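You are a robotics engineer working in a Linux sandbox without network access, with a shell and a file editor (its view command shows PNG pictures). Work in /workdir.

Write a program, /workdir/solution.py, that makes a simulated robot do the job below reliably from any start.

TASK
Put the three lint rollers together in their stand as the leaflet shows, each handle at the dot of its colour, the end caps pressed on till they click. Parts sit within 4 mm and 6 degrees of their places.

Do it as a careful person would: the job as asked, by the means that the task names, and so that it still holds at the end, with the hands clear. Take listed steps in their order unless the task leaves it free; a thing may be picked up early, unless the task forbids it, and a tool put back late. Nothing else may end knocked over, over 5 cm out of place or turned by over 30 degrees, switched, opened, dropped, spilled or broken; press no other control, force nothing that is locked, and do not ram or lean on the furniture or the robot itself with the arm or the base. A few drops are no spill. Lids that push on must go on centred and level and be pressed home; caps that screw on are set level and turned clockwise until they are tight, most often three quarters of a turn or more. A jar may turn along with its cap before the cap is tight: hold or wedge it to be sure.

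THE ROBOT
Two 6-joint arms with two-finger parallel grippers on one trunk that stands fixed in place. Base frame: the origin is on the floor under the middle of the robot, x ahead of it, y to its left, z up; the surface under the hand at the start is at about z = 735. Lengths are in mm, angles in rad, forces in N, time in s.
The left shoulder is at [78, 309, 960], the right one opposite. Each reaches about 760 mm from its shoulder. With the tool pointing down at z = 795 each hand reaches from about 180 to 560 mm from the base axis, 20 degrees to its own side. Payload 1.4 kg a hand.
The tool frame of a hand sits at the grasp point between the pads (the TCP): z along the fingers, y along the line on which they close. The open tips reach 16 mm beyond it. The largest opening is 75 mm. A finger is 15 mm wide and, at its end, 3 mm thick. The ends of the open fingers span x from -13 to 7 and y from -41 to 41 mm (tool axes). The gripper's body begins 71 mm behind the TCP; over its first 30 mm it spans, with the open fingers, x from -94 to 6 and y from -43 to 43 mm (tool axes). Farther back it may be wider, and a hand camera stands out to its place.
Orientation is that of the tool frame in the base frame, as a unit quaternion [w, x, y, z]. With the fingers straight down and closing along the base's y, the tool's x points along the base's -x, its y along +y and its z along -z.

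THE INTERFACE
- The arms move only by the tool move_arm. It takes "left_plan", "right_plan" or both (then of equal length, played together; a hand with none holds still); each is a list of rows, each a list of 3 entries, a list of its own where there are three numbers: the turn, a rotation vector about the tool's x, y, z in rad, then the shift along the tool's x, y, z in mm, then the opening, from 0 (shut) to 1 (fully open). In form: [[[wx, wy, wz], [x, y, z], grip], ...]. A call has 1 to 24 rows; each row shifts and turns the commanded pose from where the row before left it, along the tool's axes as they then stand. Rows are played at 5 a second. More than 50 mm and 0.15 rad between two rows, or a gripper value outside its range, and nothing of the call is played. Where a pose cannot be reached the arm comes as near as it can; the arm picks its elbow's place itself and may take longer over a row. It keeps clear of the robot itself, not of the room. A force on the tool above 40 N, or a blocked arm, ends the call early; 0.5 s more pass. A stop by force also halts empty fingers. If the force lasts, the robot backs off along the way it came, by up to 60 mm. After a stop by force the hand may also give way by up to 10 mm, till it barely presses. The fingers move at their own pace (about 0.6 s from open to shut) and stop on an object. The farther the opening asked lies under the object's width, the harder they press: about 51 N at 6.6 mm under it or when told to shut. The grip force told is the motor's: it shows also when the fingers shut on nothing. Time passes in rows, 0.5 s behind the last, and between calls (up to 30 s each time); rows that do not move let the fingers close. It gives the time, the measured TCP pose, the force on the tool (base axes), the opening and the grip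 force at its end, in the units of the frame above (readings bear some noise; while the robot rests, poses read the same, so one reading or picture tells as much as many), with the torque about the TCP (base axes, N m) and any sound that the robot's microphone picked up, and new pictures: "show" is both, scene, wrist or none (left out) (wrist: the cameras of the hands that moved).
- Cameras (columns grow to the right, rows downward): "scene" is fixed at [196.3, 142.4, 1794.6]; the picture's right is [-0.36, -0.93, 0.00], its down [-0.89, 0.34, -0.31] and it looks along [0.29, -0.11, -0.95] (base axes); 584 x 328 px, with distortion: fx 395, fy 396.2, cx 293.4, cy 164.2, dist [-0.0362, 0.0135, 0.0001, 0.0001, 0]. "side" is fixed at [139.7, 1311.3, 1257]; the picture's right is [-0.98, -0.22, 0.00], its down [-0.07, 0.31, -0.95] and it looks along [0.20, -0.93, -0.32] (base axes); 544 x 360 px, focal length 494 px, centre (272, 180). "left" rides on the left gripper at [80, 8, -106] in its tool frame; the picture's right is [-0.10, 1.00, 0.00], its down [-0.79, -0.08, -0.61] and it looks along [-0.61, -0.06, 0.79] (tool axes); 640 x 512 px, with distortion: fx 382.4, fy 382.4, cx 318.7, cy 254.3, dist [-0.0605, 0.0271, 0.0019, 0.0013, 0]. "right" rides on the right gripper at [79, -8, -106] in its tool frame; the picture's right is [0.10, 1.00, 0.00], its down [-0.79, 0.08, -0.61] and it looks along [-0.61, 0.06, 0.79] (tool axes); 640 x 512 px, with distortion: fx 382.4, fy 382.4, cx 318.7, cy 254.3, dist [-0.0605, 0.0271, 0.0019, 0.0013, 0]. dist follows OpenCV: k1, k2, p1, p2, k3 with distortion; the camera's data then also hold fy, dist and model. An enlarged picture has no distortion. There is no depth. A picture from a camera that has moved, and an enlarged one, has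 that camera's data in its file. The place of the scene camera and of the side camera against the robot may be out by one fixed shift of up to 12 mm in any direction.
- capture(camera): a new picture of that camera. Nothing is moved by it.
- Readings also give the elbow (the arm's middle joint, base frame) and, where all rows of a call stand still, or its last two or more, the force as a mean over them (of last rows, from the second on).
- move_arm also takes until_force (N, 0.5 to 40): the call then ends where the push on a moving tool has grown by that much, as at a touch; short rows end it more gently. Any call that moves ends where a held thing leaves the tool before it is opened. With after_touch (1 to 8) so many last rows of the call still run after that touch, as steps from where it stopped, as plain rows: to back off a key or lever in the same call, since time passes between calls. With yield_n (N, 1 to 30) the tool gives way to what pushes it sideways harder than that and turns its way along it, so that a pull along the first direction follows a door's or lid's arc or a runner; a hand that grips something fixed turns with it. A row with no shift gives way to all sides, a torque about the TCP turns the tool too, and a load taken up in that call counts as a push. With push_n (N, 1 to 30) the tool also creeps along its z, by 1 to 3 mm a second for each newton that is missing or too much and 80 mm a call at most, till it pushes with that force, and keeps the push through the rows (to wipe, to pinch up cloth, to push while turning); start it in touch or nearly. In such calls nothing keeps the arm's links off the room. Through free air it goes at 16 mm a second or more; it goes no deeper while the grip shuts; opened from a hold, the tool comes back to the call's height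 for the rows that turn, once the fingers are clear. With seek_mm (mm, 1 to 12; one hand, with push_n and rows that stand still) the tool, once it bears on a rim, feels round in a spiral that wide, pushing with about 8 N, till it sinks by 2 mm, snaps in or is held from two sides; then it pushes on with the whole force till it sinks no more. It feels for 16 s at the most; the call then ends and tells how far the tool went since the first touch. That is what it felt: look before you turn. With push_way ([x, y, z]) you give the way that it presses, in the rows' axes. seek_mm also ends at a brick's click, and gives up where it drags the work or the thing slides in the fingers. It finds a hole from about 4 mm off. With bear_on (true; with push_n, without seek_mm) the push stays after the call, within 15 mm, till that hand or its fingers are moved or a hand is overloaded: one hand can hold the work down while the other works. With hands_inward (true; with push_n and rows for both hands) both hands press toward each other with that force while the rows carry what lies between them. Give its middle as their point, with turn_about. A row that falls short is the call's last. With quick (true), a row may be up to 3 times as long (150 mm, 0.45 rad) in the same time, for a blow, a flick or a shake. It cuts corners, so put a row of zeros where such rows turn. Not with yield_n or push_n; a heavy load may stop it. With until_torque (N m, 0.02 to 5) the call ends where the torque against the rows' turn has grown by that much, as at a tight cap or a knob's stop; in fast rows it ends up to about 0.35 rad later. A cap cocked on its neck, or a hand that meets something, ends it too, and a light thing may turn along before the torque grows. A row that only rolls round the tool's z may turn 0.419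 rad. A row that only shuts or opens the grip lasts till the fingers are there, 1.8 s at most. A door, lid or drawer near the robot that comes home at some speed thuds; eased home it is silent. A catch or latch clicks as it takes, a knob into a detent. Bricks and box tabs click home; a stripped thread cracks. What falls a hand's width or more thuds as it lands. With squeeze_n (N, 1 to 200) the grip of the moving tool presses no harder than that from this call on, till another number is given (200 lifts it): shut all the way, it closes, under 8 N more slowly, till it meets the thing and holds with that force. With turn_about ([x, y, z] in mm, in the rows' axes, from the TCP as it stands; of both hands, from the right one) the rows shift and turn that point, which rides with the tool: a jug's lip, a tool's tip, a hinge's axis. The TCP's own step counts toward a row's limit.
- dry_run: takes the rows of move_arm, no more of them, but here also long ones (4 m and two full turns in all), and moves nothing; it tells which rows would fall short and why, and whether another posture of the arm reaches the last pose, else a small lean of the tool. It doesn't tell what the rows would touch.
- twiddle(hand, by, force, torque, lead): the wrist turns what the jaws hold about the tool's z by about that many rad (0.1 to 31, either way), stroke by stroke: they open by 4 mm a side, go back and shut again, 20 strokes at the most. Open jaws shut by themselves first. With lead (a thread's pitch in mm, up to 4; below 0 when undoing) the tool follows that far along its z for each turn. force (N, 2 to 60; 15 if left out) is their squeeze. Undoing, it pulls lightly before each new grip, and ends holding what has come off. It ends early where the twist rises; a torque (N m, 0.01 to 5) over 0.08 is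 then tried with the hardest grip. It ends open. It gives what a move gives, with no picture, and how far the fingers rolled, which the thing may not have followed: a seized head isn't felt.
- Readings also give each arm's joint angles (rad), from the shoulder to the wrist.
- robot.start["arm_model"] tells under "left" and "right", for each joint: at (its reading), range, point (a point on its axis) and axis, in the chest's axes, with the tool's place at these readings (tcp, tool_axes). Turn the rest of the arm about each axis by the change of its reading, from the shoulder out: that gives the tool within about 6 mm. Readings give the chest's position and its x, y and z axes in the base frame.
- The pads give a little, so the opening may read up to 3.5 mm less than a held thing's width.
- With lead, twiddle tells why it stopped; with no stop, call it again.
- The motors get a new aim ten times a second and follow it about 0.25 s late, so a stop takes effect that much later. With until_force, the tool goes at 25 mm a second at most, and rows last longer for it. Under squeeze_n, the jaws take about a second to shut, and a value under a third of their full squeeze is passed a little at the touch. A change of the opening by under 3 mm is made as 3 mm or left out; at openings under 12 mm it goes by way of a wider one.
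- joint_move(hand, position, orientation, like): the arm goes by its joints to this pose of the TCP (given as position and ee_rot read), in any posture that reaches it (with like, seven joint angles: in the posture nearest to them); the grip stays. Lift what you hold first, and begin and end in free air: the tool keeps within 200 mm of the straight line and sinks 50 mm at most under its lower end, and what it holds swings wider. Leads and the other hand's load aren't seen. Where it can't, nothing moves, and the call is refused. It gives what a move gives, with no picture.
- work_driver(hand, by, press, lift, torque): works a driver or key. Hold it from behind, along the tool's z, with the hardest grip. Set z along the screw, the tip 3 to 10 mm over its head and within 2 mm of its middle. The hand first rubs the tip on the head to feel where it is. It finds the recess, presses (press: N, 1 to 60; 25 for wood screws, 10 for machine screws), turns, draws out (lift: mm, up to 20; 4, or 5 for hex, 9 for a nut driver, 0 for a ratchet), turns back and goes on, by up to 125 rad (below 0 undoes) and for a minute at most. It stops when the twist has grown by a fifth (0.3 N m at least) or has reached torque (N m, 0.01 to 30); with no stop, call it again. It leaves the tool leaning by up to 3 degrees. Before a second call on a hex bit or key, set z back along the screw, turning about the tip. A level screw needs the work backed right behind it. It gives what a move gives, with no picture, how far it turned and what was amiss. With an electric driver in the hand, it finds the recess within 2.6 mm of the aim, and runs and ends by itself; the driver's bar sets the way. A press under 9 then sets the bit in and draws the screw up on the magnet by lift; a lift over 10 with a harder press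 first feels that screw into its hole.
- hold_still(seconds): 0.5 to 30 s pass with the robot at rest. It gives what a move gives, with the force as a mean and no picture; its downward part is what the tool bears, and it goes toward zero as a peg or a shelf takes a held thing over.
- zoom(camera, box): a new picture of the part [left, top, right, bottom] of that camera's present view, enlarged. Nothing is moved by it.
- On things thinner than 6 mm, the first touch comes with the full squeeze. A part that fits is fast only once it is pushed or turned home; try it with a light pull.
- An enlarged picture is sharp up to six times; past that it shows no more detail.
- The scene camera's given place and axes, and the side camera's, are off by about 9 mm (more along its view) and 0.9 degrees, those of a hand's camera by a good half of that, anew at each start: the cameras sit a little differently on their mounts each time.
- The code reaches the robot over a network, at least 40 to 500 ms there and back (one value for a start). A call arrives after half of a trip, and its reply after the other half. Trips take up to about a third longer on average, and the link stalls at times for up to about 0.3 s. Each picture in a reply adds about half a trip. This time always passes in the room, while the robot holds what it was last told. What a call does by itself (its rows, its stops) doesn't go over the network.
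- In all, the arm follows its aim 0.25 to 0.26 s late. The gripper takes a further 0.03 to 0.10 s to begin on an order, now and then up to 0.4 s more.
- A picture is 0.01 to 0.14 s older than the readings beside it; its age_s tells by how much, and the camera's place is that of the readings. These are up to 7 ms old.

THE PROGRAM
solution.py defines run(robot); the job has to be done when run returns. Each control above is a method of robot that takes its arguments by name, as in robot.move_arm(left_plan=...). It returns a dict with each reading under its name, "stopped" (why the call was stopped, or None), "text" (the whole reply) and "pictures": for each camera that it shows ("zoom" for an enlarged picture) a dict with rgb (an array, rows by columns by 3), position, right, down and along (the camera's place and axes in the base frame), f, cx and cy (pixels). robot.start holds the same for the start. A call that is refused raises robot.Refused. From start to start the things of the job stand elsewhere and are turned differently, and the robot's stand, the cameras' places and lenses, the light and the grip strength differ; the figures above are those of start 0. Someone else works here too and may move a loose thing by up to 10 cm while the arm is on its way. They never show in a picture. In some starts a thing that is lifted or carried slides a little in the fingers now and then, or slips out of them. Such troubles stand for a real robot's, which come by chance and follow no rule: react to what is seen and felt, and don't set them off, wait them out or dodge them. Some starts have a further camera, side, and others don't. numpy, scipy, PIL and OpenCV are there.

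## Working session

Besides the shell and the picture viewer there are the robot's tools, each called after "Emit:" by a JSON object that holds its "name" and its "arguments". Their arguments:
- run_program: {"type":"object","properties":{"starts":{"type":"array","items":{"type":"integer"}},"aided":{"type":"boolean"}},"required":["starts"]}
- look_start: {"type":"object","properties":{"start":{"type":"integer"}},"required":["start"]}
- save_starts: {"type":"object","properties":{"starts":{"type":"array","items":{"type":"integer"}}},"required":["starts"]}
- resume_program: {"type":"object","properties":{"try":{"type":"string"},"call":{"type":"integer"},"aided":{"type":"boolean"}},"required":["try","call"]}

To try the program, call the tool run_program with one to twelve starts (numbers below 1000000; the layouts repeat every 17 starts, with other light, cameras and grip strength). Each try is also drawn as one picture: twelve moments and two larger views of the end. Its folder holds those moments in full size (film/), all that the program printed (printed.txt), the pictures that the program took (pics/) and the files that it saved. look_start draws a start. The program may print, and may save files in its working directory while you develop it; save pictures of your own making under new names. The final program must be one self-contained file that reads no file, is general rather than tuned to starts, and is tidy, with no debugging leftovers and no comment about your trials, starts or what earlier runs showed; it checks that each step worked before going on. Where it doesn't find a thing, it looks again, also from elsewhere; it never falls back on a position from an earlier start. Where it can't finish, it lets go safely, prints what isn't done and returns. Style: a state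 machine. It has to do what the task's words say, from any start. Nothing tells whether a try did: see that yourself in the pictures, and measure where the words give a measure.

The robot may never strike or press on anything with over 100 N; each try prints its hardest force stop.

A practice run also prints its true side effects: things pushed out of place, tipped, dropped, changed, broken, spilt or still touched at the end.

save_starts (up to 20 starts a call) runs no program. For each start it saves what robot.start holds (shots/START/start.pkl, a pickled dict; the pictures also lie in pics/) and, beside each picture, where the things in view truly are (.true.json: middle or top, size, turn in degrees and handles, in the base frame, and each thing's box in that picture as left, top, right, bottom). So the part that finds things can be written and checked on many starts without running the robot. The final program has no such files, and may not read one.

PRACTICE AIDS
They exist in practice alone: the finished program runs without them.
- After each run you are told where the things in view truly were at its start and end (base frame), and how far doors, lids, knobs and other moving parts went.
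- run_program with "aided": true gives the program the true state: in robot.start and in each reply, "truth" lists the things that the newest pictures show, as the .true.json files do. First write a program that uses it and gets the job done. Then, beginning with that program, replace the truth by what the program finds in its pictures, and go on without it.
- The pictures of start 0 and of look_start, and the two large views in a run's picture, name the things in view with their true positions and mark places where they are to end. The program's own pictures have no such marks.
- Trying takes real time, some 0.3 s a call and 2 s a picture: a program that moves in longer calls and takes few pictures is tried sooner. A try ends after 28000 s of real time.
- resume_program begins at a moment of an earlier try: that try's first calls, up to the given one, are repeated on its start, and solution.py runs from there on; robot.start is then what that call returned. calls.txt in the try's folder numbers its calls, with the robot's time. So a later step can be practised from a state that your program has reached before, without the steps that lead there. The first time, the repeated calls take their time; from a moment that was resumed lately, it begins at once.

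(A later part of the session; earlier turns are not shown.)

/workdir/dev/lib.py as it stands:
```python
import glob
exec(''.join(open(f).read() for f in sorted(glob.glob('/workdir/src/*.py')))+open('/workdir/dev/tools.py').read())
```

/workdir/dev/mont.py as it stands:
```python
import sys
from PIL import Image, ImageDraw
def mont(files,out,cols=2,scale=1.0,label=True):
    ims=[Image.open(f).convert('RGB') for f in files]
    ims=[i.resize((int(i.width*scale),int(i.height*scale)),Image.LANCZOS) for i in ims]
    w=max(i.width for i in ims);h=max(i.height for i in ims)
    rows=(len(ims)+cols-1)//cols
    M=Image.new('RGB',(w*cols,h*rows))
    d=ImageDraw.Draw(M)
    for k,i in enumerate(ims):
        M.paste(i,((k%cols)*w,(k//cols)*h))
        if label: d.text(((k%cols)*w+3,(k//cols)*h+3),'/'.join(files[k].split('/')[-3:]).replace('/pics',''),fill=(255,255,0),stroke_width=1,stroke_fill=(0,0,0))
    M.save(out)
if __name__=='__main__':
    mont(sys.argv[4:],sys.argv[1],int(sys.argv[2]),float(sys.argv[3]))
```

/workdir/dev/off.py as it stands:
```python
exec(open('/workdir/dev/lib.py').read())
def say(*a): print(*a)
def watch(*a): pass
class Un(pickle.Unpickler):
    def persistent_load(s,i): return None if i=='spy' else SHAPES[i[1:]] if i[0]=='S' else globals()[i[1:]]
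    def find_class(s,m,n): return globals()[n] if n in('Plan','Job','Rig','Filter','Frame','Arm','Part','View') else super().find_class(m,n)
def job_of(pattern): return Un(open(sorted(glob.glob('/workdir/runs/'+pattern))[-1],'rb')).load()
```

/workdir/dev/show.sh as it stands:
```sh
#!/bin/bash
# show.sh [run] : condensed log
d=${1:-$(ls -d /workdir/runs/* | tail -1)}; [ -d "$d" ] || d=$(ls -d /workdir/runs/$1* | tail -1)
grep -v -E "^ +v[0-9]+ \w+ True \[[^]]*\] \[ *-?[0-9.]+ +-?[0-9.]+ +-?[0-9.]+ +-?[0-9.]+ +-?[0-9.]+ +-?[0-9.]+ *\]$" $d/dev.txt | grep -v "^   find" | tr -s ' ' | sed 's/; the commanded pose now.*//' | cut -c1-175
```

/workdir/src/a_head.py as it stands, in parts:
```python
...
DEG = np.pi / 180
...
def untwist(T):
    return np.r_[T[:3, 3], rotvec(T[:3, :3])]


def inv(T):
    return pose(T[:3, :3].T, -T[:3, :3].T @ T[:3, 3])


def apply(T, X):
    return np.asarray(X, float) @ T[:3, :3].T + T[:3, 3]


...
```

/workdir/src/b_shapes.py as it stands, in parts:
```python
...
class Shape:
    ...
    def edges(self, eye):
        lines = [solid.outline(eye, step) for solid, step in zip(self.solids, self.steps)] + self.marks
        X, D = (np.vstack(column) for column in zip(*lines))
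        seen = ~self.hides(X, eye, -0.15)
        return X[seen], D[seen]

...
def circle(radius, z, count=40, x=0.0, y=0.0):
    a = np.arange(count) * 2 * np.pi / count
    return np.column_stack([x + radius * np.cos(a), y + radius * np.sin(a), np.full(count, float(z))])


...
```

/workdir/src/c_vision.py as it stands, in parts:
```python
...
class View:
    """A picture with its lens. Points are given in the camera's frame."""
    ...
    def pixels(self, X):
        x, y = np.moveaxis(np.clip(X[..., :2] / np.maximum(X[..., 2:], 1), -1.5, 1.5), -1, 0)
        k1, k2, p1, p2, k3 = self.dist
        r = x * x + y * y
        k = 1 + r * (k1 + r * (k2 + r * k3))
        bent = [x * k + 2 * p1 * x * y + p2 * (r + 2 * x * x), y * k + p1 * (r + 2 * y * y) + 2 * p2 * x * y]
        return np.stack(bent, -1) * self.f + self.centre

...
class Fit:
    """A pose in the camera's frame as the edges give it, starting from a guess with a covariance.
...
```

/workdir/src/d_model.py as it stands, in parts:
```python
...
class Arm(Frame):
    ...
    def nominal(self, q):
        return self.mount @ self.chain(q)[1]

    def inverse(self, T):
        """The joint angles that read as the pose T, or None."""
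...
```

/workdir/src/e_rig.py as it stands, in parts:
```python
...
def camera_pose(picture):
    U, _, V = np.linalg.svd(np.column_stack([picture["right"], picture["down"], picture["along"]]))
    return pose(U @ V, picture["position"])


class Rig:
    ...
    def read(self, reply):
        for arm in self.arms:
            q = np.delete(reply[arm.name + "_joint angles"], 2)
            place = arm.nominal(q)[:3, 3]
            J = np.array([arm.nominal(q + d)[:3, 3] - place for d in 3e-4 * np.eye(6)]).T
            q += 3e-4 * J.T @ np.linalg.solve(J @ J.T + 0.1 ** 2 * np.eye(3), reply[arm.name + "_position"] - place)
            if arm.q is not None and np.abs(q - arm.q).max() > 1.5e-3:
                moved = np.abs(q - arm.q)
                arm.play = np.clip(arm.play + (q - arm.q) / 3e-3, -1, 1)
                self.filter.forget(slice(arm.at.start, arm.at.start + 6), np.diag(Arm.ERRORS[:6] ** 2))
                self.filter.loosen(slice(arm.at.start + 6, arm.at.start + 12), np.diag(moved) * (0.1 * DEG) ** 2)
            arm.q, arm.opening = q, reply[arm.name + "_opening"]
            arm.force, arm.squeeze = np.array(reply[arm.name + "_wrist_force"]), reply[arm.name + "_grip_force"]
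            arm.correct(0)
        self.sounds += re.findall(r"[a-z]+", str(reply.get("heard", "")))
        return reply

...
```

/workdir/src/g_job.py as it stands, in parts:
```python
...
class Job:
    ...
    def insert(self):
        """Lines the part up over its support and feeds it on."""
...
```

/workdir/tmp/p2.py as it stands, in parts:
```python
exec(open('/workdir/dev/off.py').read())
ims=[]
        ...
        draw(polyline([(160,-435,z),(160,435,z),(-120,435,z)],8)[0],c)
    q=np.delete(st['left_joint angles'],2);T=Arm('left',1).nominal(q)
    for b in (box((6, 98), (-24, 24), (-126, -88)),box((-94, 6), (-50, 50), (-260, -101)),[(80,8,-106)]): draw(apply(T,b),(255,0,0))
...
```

View /workdir/tmp/o.jpg

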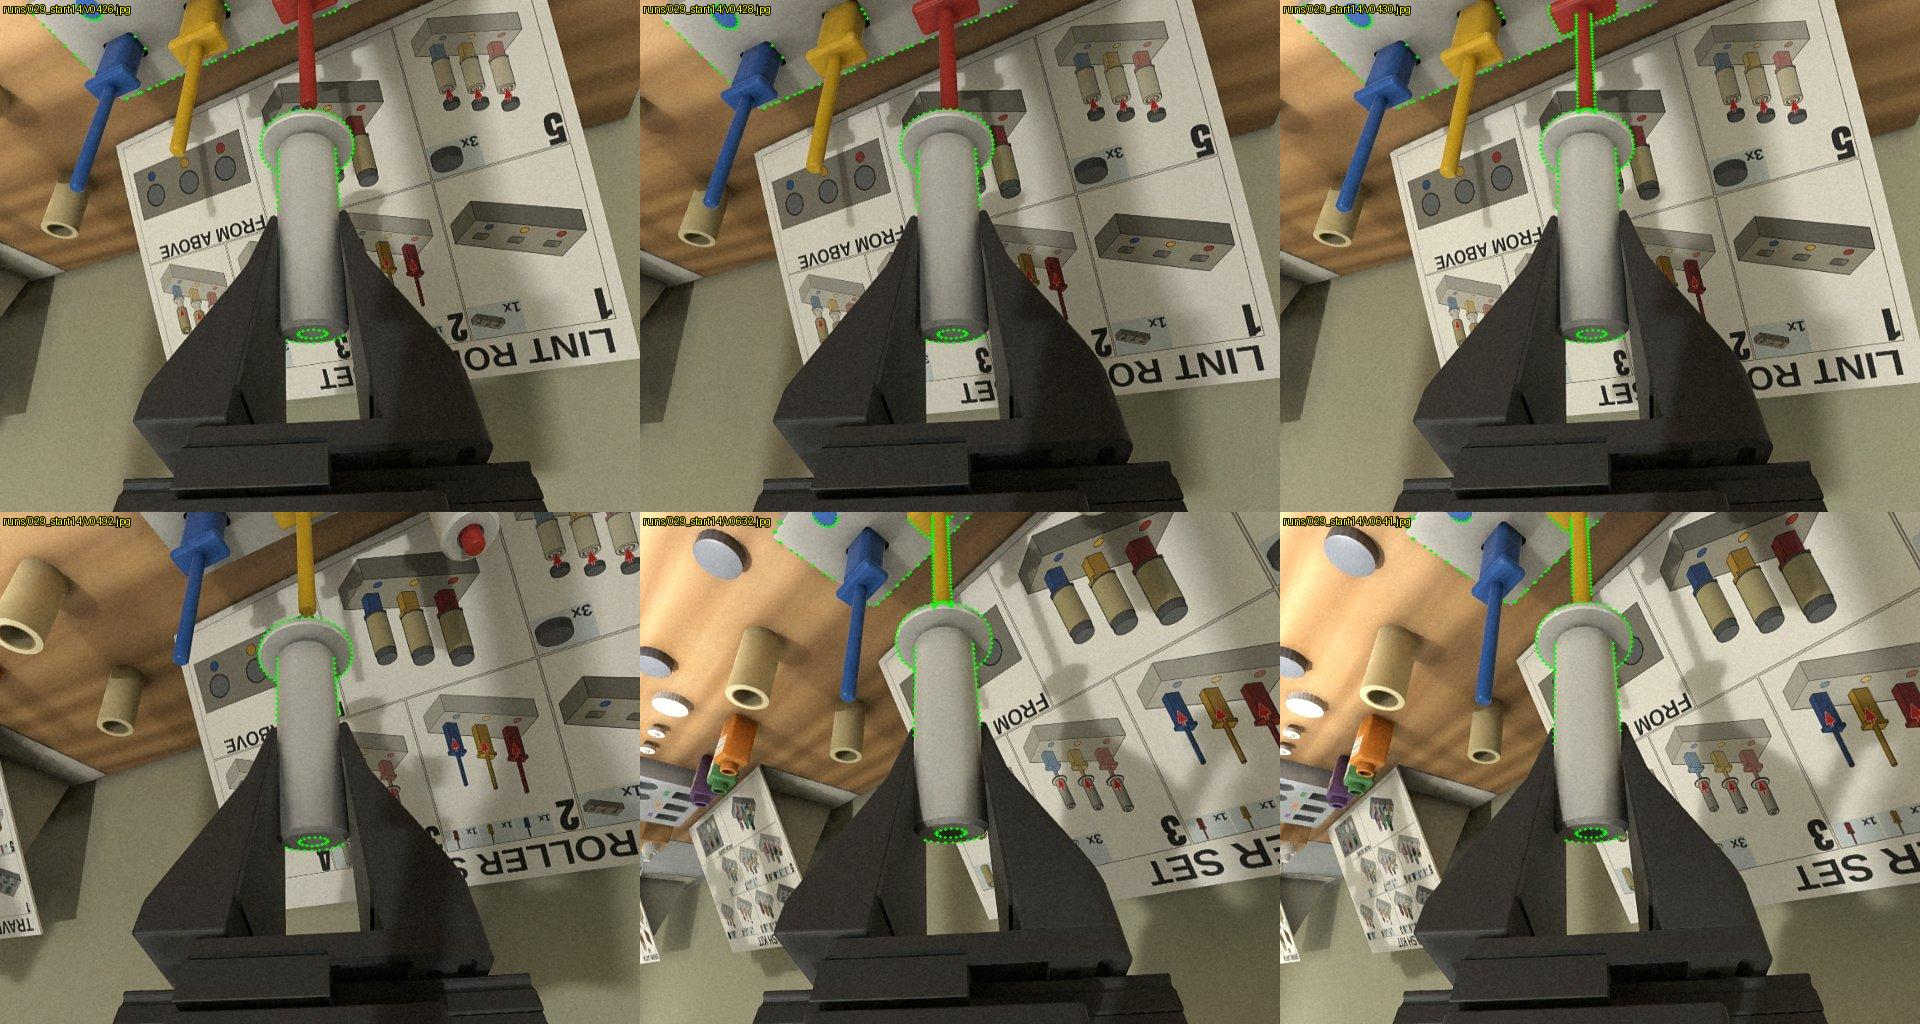

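```bash
cd /workdir && dev/show.sh 029_start14 | awk '/CHOOSE refill/{f=1} f' | grep -v "^ v0 " | grep -v -E "SURVEY|RECOVER|LIFT|CHECK" | cut -c1-150 | tail -n +25 | head -120
```

```text
 v1159 handle0 True [43 0.90 u0.29 s0] [43 0.90 u0.15 s0] [-0. -0.1 -0.1 -0.1 -0.1 0.1]
 sits 1.45
#1159 t1388.7 CHOOSE refill2 r [344. 74. 990.] p20 o 54.00 g 0.20 F [-1.2 -1.7 -0.6] 
 plan cap0 [329. -55. 741.] 39.45 left pitch 25 yaw -68 cpu 1.37
#1161 t1396.7 FETCH cap0 l [ 181. 569. 1006.] p17 o 53.80 g 0.10 F [-0.1 -0.1 -0.5] 
 settle True 1 [-0.1 0.9 2.8] -> [0.7 0.3 0.4]
#1173 t1416.4 INSERT cap0 l [326. -49. 786.] p24 o 34.80 g 26.30 F [ 0.3 -0.9 -1.4] | in hand [-1.6 0.1 11.6] a25 tilt 0.8
 v1178 handle1 True [24 0.77 u0.42 s1] [21 0.84 u0.22 s2] [-0.7 0.5 -0.6 1. 0.1 -1. ]
 settle True 0 [ 1.3 -0.2 9.4] -> [ 1.3 -0.2 9.4]
#1180 t1425.2 watch l [400. 197. 939.] p25 o 34.80 g 27.00 F [ 0.3 -0.8 1.6] | in hand [-1.6 0.1 11.5] a25 tilt 0.2 off [ 1.3 -0.2] h178.3
#1181 t1427.6 watch l [400. 197. 924.] p23 o 34.80 g 26.60 F [-0.4 0. 2.3] | in hand [-1.6 0.1 11.5] a25 tilt 2.6 off [ 0.6 -0.2] h162.5
#1181 t1427.6 PRESS cap0 l [400. 197. 924.] p23 o 34.80 g 26.60 F [-0.4 0. 2.3] | in hand [-1.6 0.1 11.5] a25 tilt 2.6 off [ 0.6 -0.2] h162.5
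 push 10 []
#1182 t1429.7 watch l [402. 196. 924.] p23 o 34.80 g 26.10 F [1.9 0. 2. ] | in hand [-1.6 0.1 11.5] a25 tilt 2.2 off [ 2.9 -0.8] h162.8
 #1183 move_arm None | heard: snap
 push 15 ['snap']
#1183 t1432.1 watch l [403. 196. 923.] p23 o 34.80 g 26.70 F [-1.5 -0.3 -1.1] | in hand [-1.6 0.1 11.5] a25 tilt 2.0 off [ 3.5 -1.3] h161.7
#1183 t1432.1 SEAT cap0 l [403. 196. 923.] p23 o 34.80 g 26.70 F [-1.5 -0.3 -1.1] | in hand [-1.6 0.1 11.5] a25 tilt 2.0 off [ 3.5 -1.3] h161.7
#1183 t1432.1 watch l [403. 196. 923.] p23 o 34.80 g 26.70 F [-1.5 -0.3 -1.1] | in hand [-1.6 0.1 11.5] a25 tilt 2.0 off [ 3.5 -1.3] h161.7
 v1188 refill0 True [55 0.89 u0.24 s2] [57 0.93 u0.78 s2] [-0. 0.3 6.5 -0.2 0.2 -0.3]
 sits -0.79
#1188 t1437.8 CHOOSE cap0 l [321. 153. 996.] p20 o 51.80 g 0.00 F [0.8 0.2 0.1] 
 plan cap2 [187. -14. 741.] 21.92 left pitch -20 yaw 2 cpu 1.08
#1188 t1437.8 FETCH cap2 l [321. 153. 996.] p20 o 51.80 g 0.00 F [0.8 0.2 0.1] 
 v1193 cap2 True [58 0.67 u0.26 s3] [60 0.70 u0.26 s1] [ 0.3 -0.8 -0.3 -0.1 -0. -7.1]
 settle True 1 [1.2 0.3 3.5] -> [ 1.9 -0.8 0.3]
 v1196 cap2 False [16 0.19 u0.09 s2] [24 0.33 u0.19 s24] [ 21.1 -12.2 0. -0. -0. -0.1]
!!!! TROUBLE a cap is not where it was
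#1213 t1457.5 CHOOSE cap2 l [ 180. 567. 1002.] p16 o 55.70 g 0.00 F [-0.6 -1.1 -2. ] 
 plan cap1 [ 316. -233. 741.] 34.13 left pitch 35 yaw -64 cpu 0.77
#1213 t1457.5 FETCH cap1 l [ 180. 567. 1002.] p16 o 55.70 g 0.00 F [-0.6 -1.1 -2. ] 
 settle True 1 [0.1 0.5 4.2] -> [-0.4 1.2 0.1]
#1225 t1483.0 INSERT cap1 l [ 311. -225. 783.] p34 o 34.80 g 31.50 F [-1.3 2.9 -1.2] | in hand [-1.2 -0.2 12.4] a35 tilt 0.6
 v1228 handle2 True [27 0.73 u0.55 s3] [25 0.68 u0.52 s0] [ 0.9 -1.1 -0.7 -0.1 0.1 -0.1]
 settle True 2 [ 0.3 -2.1 6.9] -> [ 0.7 -0.2 6.9]
#1234 t1494.1 watch l [396. 127. 937.] p34 o 34.80 g 31.60 F [-0.1 0.4 0.6] | in hand [-1.3 -0.1 12.6] a35 tilt 0.3 off [ 0.6 -0.1] h175.9
#1235 t1496.1 watch l [397. 127. 923.] p33 o 34.80 g 32.10 F [-0.2 0.3 2.3] | in hand [-1.3 -0.1 12.6] a35 tilt 2.1 off [1. 0.3] h162.3
#1235 t1496.1 PRESS cap1 l [397. 127. 923.] p33 o 34.80 g 32.10 F [-0.2 0.3 2.3] | in hand [-1.3 -0.1 12.6] a35 tilt 2.1 off [1. 0.3] h162.3
 push 10 []
#1236 t1498.4 watch l [397. 128. 924.] p33 o 34.80 g 32.20 F [ 0.6 -0.5 0.8] | in hand [-1.3 -0.1 12.6] a35 tilt 2.0 off [1.2 0.3] h162.6
 push 15 []
#1237 t1501.3 watch l [398. 127. 924.] p33 o 34.80 g 32.20 F [ 1.2 -0.3 0.5] | in hand [-1.3 -0.1 12.6] a35 tilt 1.6 off [ 2.8 -0.3] h162.6
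 push 19 []
#1238 t1504.1 watch l [400. 126. 923.] p34 o 34.80 g 32.10 F [-0.5 0.8 0.5] | in hand [-1.3 -0.1 12.6] a35 tilt 1.0 off [ 4.7 -1.4] h162.6
 #1239 move_arm None | heard: snap
 push 23 ['snap']
#1239 t1507.3 watch l [400. 126. 922.] p34 o 34.80 g 32.40 F [ 0.1 -0.6 -0.3] | in hand [-1.3 -0.1 12.6] a35 tilt 1.0 off [ 4.7 -1.5] h161.3
#1239 t1507.3 SEAT cap1 l [400. 126. 922.] p34 o 34.80 g 32.40 F [ 0.1 -0.6 -0.3] | in hand [-1.3 -0.1 12.6] a35 tilt 1.0 off [ 4.7 -1.5] h161.3
#1239 t1507.3 watch l [400. 126. 922.] p34 o 34.80 g 32.40 F [ 0.1 -0.6 -0.3] | in hand [-1.3 -0.1 12.6] a35 tilt 1.0 off [ 4.7 -1.5] h161.3
 v1244 refill0 True [68 0.85 u0.56 s24] [76 0.95 u0.70 s4] [ 0. -0.2 -9.9 0.2 -0.1 0.5]
 sits -0.44
#1244 t1513.5 CHOOSE cap1 l [321. 152. 992.] p19 o 51.60 g 0.20 F [-0.8 1.3 -1.5] 
 plan cap2 [187. -14. 742.] 21.38 left pitch -20 yaw 2 cpu 1.12
#1244 t1513.5 FETCH cap2 l [321. 152. 992.] p19 o 51.60 g 0.20 F [-0.8 1.3 -1.5] 
 v1249 cap2 True [57 0.66 u0.21 s1] [57 0.66 u0.21 s0] [ 0.4 -0.4 0.1 -0.1 -0.1 -1.1]
 settle True 1 [0.5 0.2 3.5] -> [ 0.7 -0.1 0.9]
 v1252 cap2 False [13 0.15 u0.05 s1] [29 0.34 u0.26 s17] [19.8 -6.5 0.1 -0. 0. -1.8]
!!!! TROUBLE a cap is not where it was
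#1269 t1533.5 CHOOSE cap2 l [ 181. 567. 1006.] p17 o 55.70 g 0.20 F [ 0.6 -0.1 -0.5] 
 plan cap2 [187. -14. 742.] 21.37 left pitch -20 yaw 2 cpu 1.13
#1269 t1533.5 FETCH cap2 l [ 181. 567. 1006.] p17 o 55.70 g 0.20 F [ 0.6 -0.1 -0.5] 
 v1274 cap2 True [58 0.67 u0.22 s1] [58 0.67 u0.21 s0] [ 0.3 -0.2 -0. -0.1 -0. -0.6]
 settle True 1 [1.6 0.8 3. ] -> [ 1. -0.2 0.8]
 v1277 cap2 False [23 0.27 u0.14 s1] [26 0.30 u0.16 s22] [22.6 -4.8 0.4 -0. -0.1 -2.4]
!!!! TROUBLE a cap is not where it was
#1294 t1560.3 CHOOSE cap2 l [ 182. 565. 1002.] p16 o 55.70 g 0.10 F [-0.5 -2.2 -1. ] 
 plan cap2 [ 347. -305. 742.] 36.29 right pitch 25 yaw -31 cpu 0.65
#1294 t1560.3 FETCH cap2 r [ 170. -569. 1009.] p17 o 54.00 g 0.00 F [ 0.4 -0.6 0.3] 
 v1297 cap2 False [46 0.53 u0.22 s5] [49 0.57 u0.24 s3] [-1.8 -1.7 1.1 0.1 -0.3 8.7]
!!!! TROUBLE a cap is not where it was
#1314 t1574.0 CHOOSE cap2 r [ 175. -572. 1008.] p16 o 57.10 g 0.00 F [ 0.4 0.4 -0.3] 
 plan cap2 [187. -14. 742.] 21.38 left pitch -20 yaw 2 cpu 1.11
#1314 t1574.0 FETCH cap2 l [ 183. 566. 1003.] p17 o 55.70 g 0.00 F [ 0.2 -0.4 -0.3] 
 v1319 cap2 True [72 0.84 u0.55 s21] [70 0.81 u0.50 s1] [-1.6 -0.8 -0.5 0.1 -0.2 1.2]
 settle False 10 [-0.7 0.4 2.6] -> [ 0.9 -1.3 1.8]
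 v1331 cap2 False [13 0.15 u0.03 s0] [29 0.34 u0.20 s20] [20.2 -8.3 0.6 -0. -0.1 3.4]
!!!! TROUBLE a cap is not where it was
#1348 t1613.9 CHOOSE cap2 l [ 184. 567. 1003.] p17 o 55.70 g 0.00 F [-1.1 -2.1 -1.4] 
 plan cap2 [187. -14. 742.] 21.38 left pitch -20 yaw 2 cpu 1.12
#1348 t1613.9 FETCH cap2 l [ 184. 567. 1003.] p17 o 55.70 g 0.00 F [-1.1 -2.1 -1.4] 
 v1353 cap2 True [56 0.65 u0.34 s1] [55 0.64 u0.31 s1] [ 0.4 -0. 0.2 -0. 0. 0.1]
 settle False 10 [-1.4 3.4 1.7] -> [ 1.9 -0.6 2.4]
 v1365 cap2 False [13 0.15 u0.04 s4] [31 0.36 u0.17 s19] [21.7 -3.2 0. -0. 0. -0.2]
!!!! TROUBLE a cap is not where it was
#1382 t1654.5 CHOOSE cap2 l [ 183. 567. 1003.] p17 o 55.70 g 0.10 F [-0.2 -0.1 -1.2] 
#1382 t1654.5 INSPECT cap2 l [ 183. 567. 1003.] p17 o 55.70 g 0.10 F [-0.2 -0.1 -1.2] 
 sits 0.42
 sits -0.57
 sits 0.26
#1391 t1667.2 FINISH cap2 l [321. 153. 992.] p20 o 55.70 g 0.10 F [ 1. -0.5 1.8] 
END real 1778.49
```

```bash
cd /workdir && python3 dev/mont.py tmp/o.jpg 3 1 runs/029_start14/v{1191,1193,1196,1297,1178,1244}.jpg
```

```text
(no output)
```

View /workdir/tmp/o.jpg

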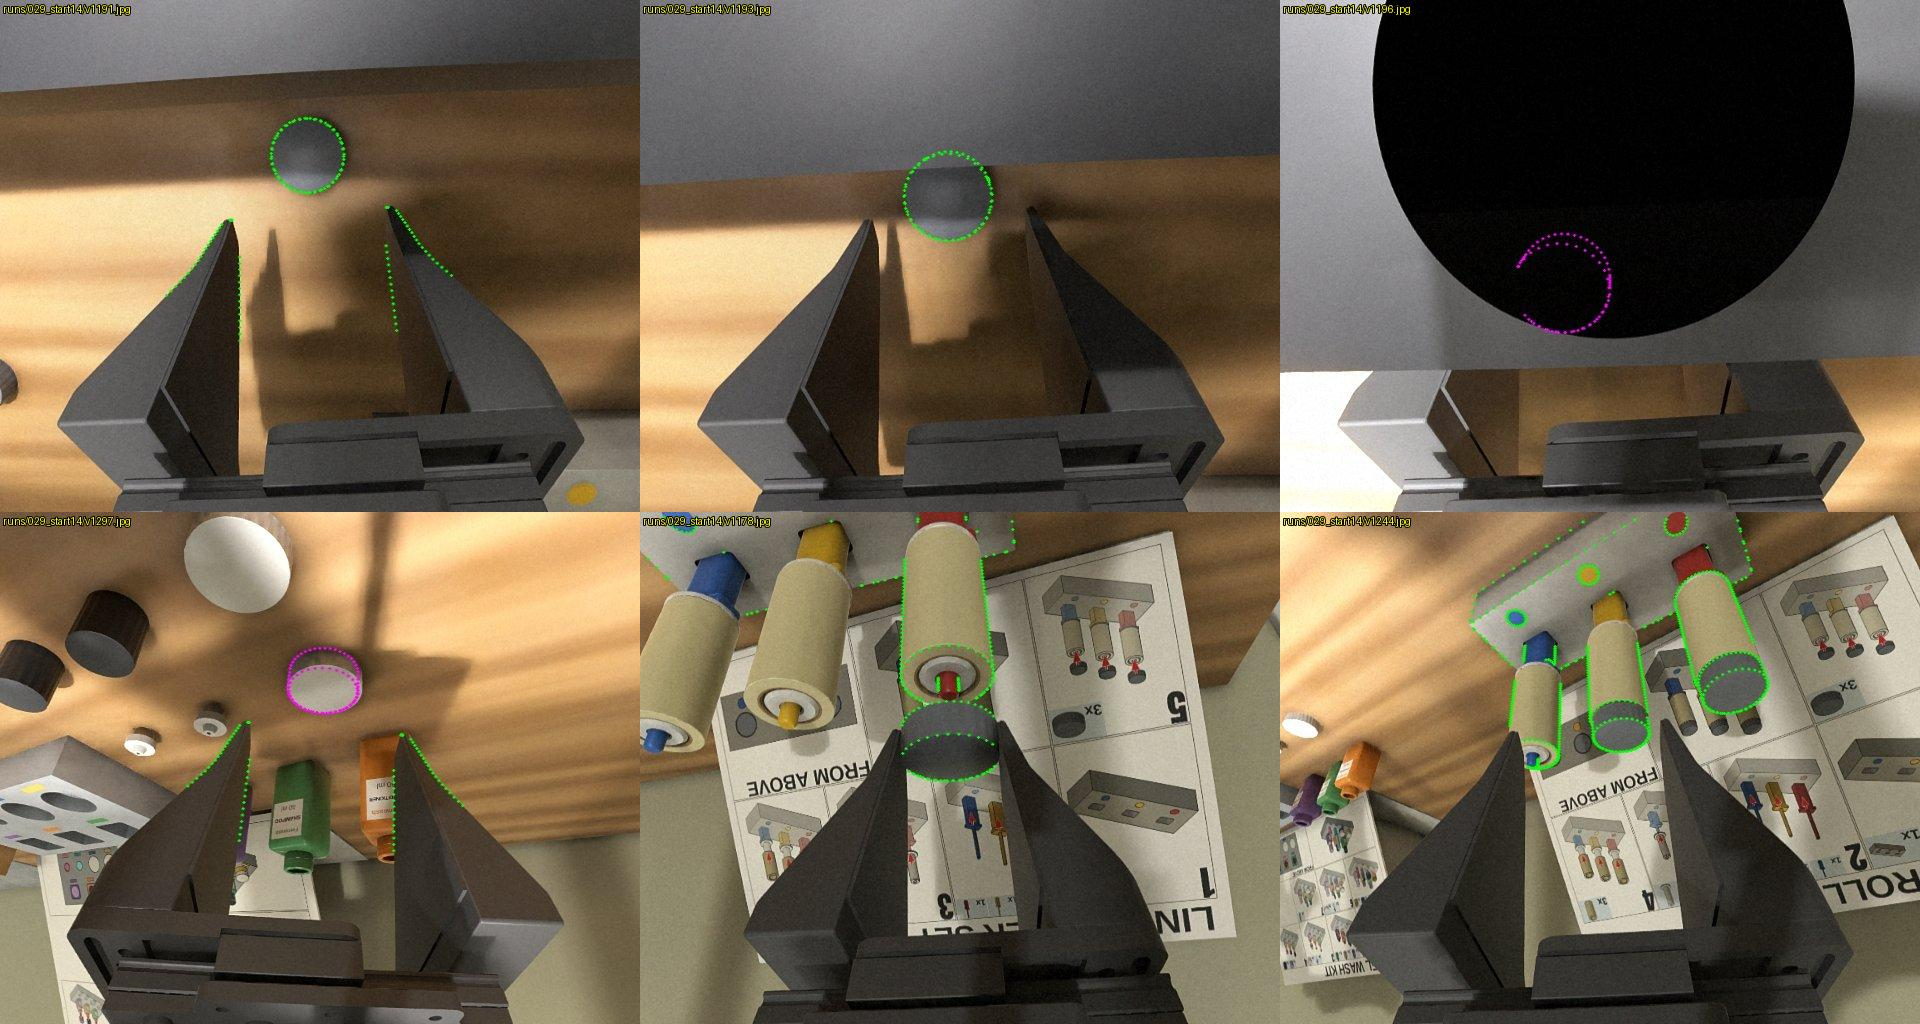

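```bash
cd /workdir && cat > dev/replay.py <<'EOF'
exec(open('/workdir/dev/off.py').read())
def tw(d): return np.r_[d[:3],d[3:]/DEG]
def nm(r,p): return p.kind+str([q for q in r.parts if q.kind==p.kind].index(p))
FITS=[]
_F=Fit.__init__
def _fi(s,*a,**k): _F(s,*a,**k);FITS.append(s)
Fit.__init__=_fi
def load(job,run,n):
    """puts the arm where picture n was taken and gives the view"""
    d=pickle.load(open(glob.glob(f'/workdir/runs/{run}*/v{n:04d}.pkl')[0],'rb'));pic=d['pic'];pic['rgb']=cv2.imdecode(pic['rgb'],1);rig=job.rig
    arm=[a for a in rig.arms if a.name==d['arm']][0];q=arm.inverse(camera_pose(pic)@inv(arm.bracket));reply={}
    for a in rig.arms:
        qq=q if a is arm else a.q
        reply.update({a.name+'_joint angles':np.insert(qq,2,0),a.name+'_position':a.nominal(qq)[:3,3],a.name+'_opening':d['opening'] if a is arm else a.opening,a.name+'_wrist_force':[0,0,0],a.name+'_grip_force':0})
    rig.read(reply);return arm,View(pic)
def see(rig,view,arm,p,im=None):
    FITS.clear();g=rig.see(view,arm.camera,p)
    print('  ',nm(rig,p),g,' '.join(f'[{f.count}/{f.expected} {f.share:.2f} u{f.support:.2f} s{f.surprise:.0f} {np.round(tw(untwist(inv(f.guess)@f.T)),1)}]' for f in FITS))
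    if im is not None and FITS:
        f=FITS[-1];k=im.shape[0]/view.rgb.shape[0]
        for u in view.pixels(apply(f.T,f.edges(f.T)[0])): cv2.circle(im,(int((u[0]+.5)*k*8-4),int((u[1]+.5)*k*8-4)),9,(0,255,0) if g else (255,0,255),-1,cv2.LINE_AA,3)
    return g
EOF
cat > tmp/r1.py <<'EOF'
exec(open('/workdir/dev/replay.py').read())
np.set_printoptions(suppress=True,linewidth=200)
ims=[]
for snap,views in (('0423',(426,428,430)),('0489',(492,))):
    job=job_of(f'029_start14/job{snap}_insert.pkl');rig=job.rig
    for n in views:
        arm,v=load(job,'029_start14',n);print(n);im=cv2.resize(v.rgb,None,fx=3,fy=3,interpolation=cv2.INTER_CUBIC)
        for p in [job.stand]+sum(job.rollers,[])+[job.part]: see(rig,v,arm,p,im)
        ims.append(im[:600,250:1200])
cv2.imwrite('/workdir/tmp/o.jpg',np.vstack([np.hstack(ims[:2]),np.hstack(ims[2:])])[...,::-1])
EOF
python3 tmp/r1.py; python3 - <<'EOF'
import json
print(json.load(open('/workdir/shots/0/pics/000_scene.true.json'))['things'][2])
EOF
```

```text
426
   stand0 True [61/63 1.00 u1.00 s1 [ 0.4 -1.4 -0.4 -0.2 -0.  -0. ]]
   handle1 None [107/123 0.87 u0.13 s2 [ 0.4  0.1 -0.2 -0.  -0.1 -0.2]] [108/123 0.88 u0.07 s1 [ 0.7  0.3  0.4  0.4 -0.4 -0.3]]
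   handle2 True [164/189 0.87 u0.61 s2 [ 0.2 -0.1 -0.4 -0.3  0.   0.4]]
   handle0 True [153/190 0.81 u0.49 s1 [-0.2 -0.3 -0.2 -0.4  0.2  0.3]]
   spool1 True [72/87 0.82 u0.58 s1 [ 0.  -0.  -0.1 -0.  -0.1  3.6]]
428
   stand0 True [76/77 1.00 u1.00 s10 [-1.5  0.6 -0.3 -0.   0.1  0.3]]
   handle1 None [82/98 0.84 u0.12 s1 [ 0.1  0.1 -0.4 -0.1 -0.2  0. ]] [80/98 0.86 u0.12 s2 [ 0.6  1.   0.8  1.  -0.6 -0. ]]
   handle2 True [155/189 0.82 u0.52 s1 [ 0.  -0.1 -0.1 -0.1 -0.1  0.2]]
   handle0 True [156/190 0.82 u0.55 s1 [-0.  -0.1  0.1 -0.1  0.   0.2]]
   spool1 True [72/88 0.83 u0.50 s1 [ 0.  -0.  -0.1  0.1 -0.1  4.4]]
430
   stand0 True [71/74 0.96 u0.84 s0 [-0.   0.1  0.2  0.  -0.   0. ]]
   handle1 True [75/85 0.86 u0.10 s1 [ 0.2 -0.  -0.4 -0.2 -0.1 -0.1]] [86/85 0.91 u0.82 s4 [-0.1 -1.5 -2.  -2.1  0.5  0.3]]
   handle2 True [157/190 0.83 u0.50 s0 [ 0.1 -0.1 -0.1 -0.  -0.   0.2]]
   handle0 True [158/191 0.83 u0.58 s0 [ 0.  -0.1  0.  -0.   0.   0.1]]
   spool1 True [70/88 0.79 u0.48 s0 [ 0.   0.  -0.   0.  -0.  -0.4]] [77/88 0.88 u0.52 s0 [ 0.1  0.1 -0.1  0.3 -0.2  3.4]]
492
   stand0 None [25/26 1.00 u1.00 s1 [ 0.8 -1.  -0.2 -0.1 -0.  -0.1]]
   handle1 True [30/36 0.83 u0.48 s1 [ 0.5 -1.1 -0.6 -0.1  0.1 -0.1]]
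   spool1 None [20/21 0.95 u0.91 s0 [ 0.1 -0.   0.1  0.  -0.  -0. ]]
   handle2 True [103/114 0.89 u0.25 s2 [ 0.4  0.3  0.2  0.1 -0.2  0.2]] [90/114 0.88 u0.18 s9 [ 1.3  1.8  2.8  2.5 -1.3  2.5]]
   handle0 True [166/190 0.87 u0.61 s0 [ 0.1  0.1  0.  -0.  -0.   0.2]]
   spool2 True [71/90 0.80 u0.53 s2 [-0.2  0.  -0.1  0.1  0.   0.1]] [70/90 0.79 u0.42 s0 [-0.2 -0.1 -0.2  0.3  0.2  0.1]]
{'name': 'roller spool', 'centre': [437.0, 156.0, 774.0], 'size': [38.0, 38.0, 79.0], 'yaw': 160.0, 'tilt': 0, 'foot_top_z': [735.0, 814.0], 'box': [240, 195, 255, 213]}
```

View /workdir/tmp/o.jpg

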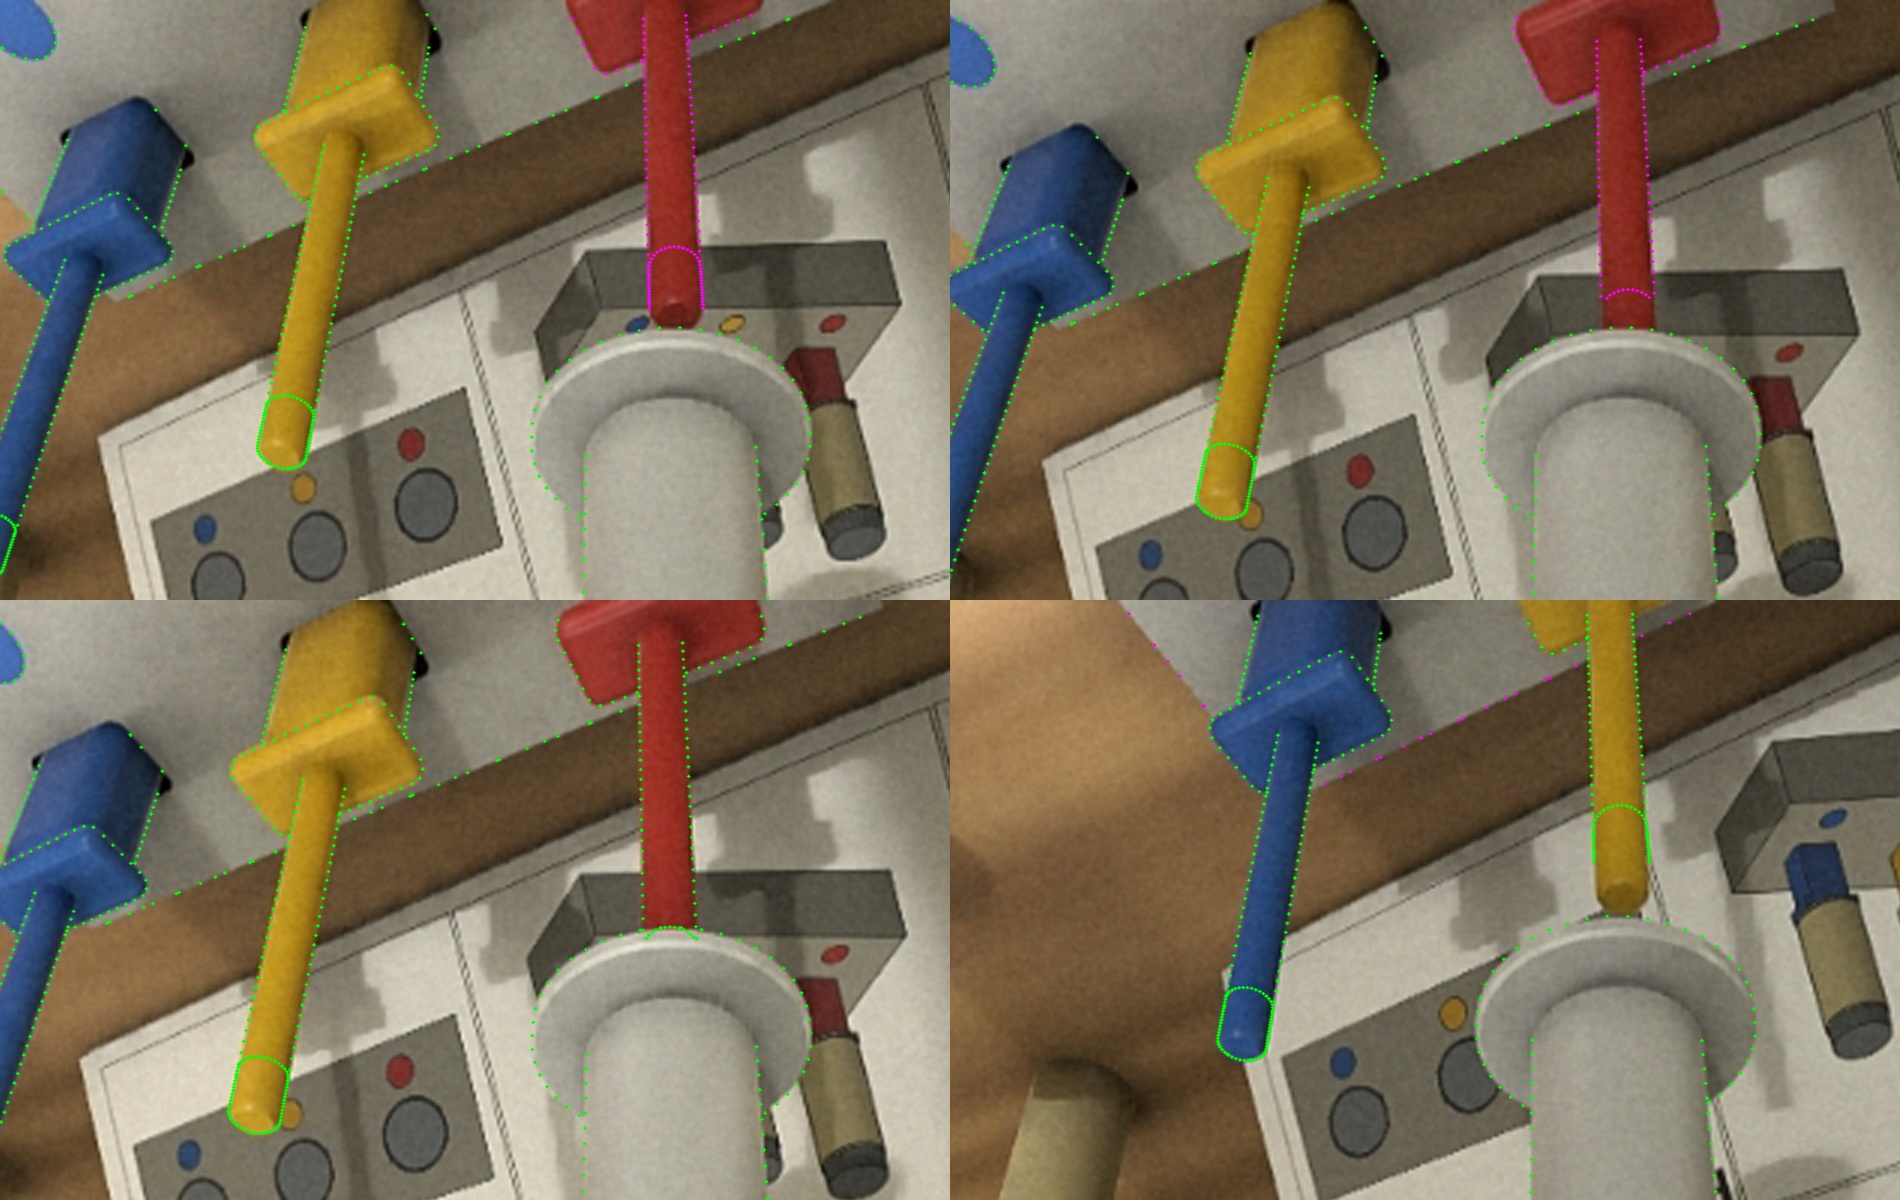

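```bash
cd /workdir && cat > tmp/r2.py <<'EOF'
exec(open('/workdir/dev/replay.py').read())
np.set_printoptions(suppress=True,linewidth=200)
ims=[]
for n,m in ((420,420),(423,420),(423,423),(489,489)):
    d=pickle.load(open(f'/workdir/runs/029_start14/v{n:04d}.pkl','rb'));pic=d['pic'];pic['rgb']=cv2.imdecode(pic['rgb'],1);v=View(pic)
    e=pickle.load(open(f'/workdir/runs/029_start14/v{m:04d}.pkl','rb'));k=4
    im=cv2.resize(v.rgb,None,fx=k,fy=k,interpolation=cv2.INTER_CUBIC)
    for name,T,X,g in e['marks']:
        for u in v.pixels(apply(T,X)): cv2.circle(im,(int((u[0]+.5)*k*8-4),int((u[1]+.5)*k*8-4)),12,(0,255,0),-1,cv2.LINE_AA,3)
    ims.append(im[380:1480,1000:1480])
cv2.imwrite('/workdir/tmp/o.jpg',np.hstack(ims)[...,::-1])
EOF
python3 tmp/r2.py
```

```text
(no output)
```

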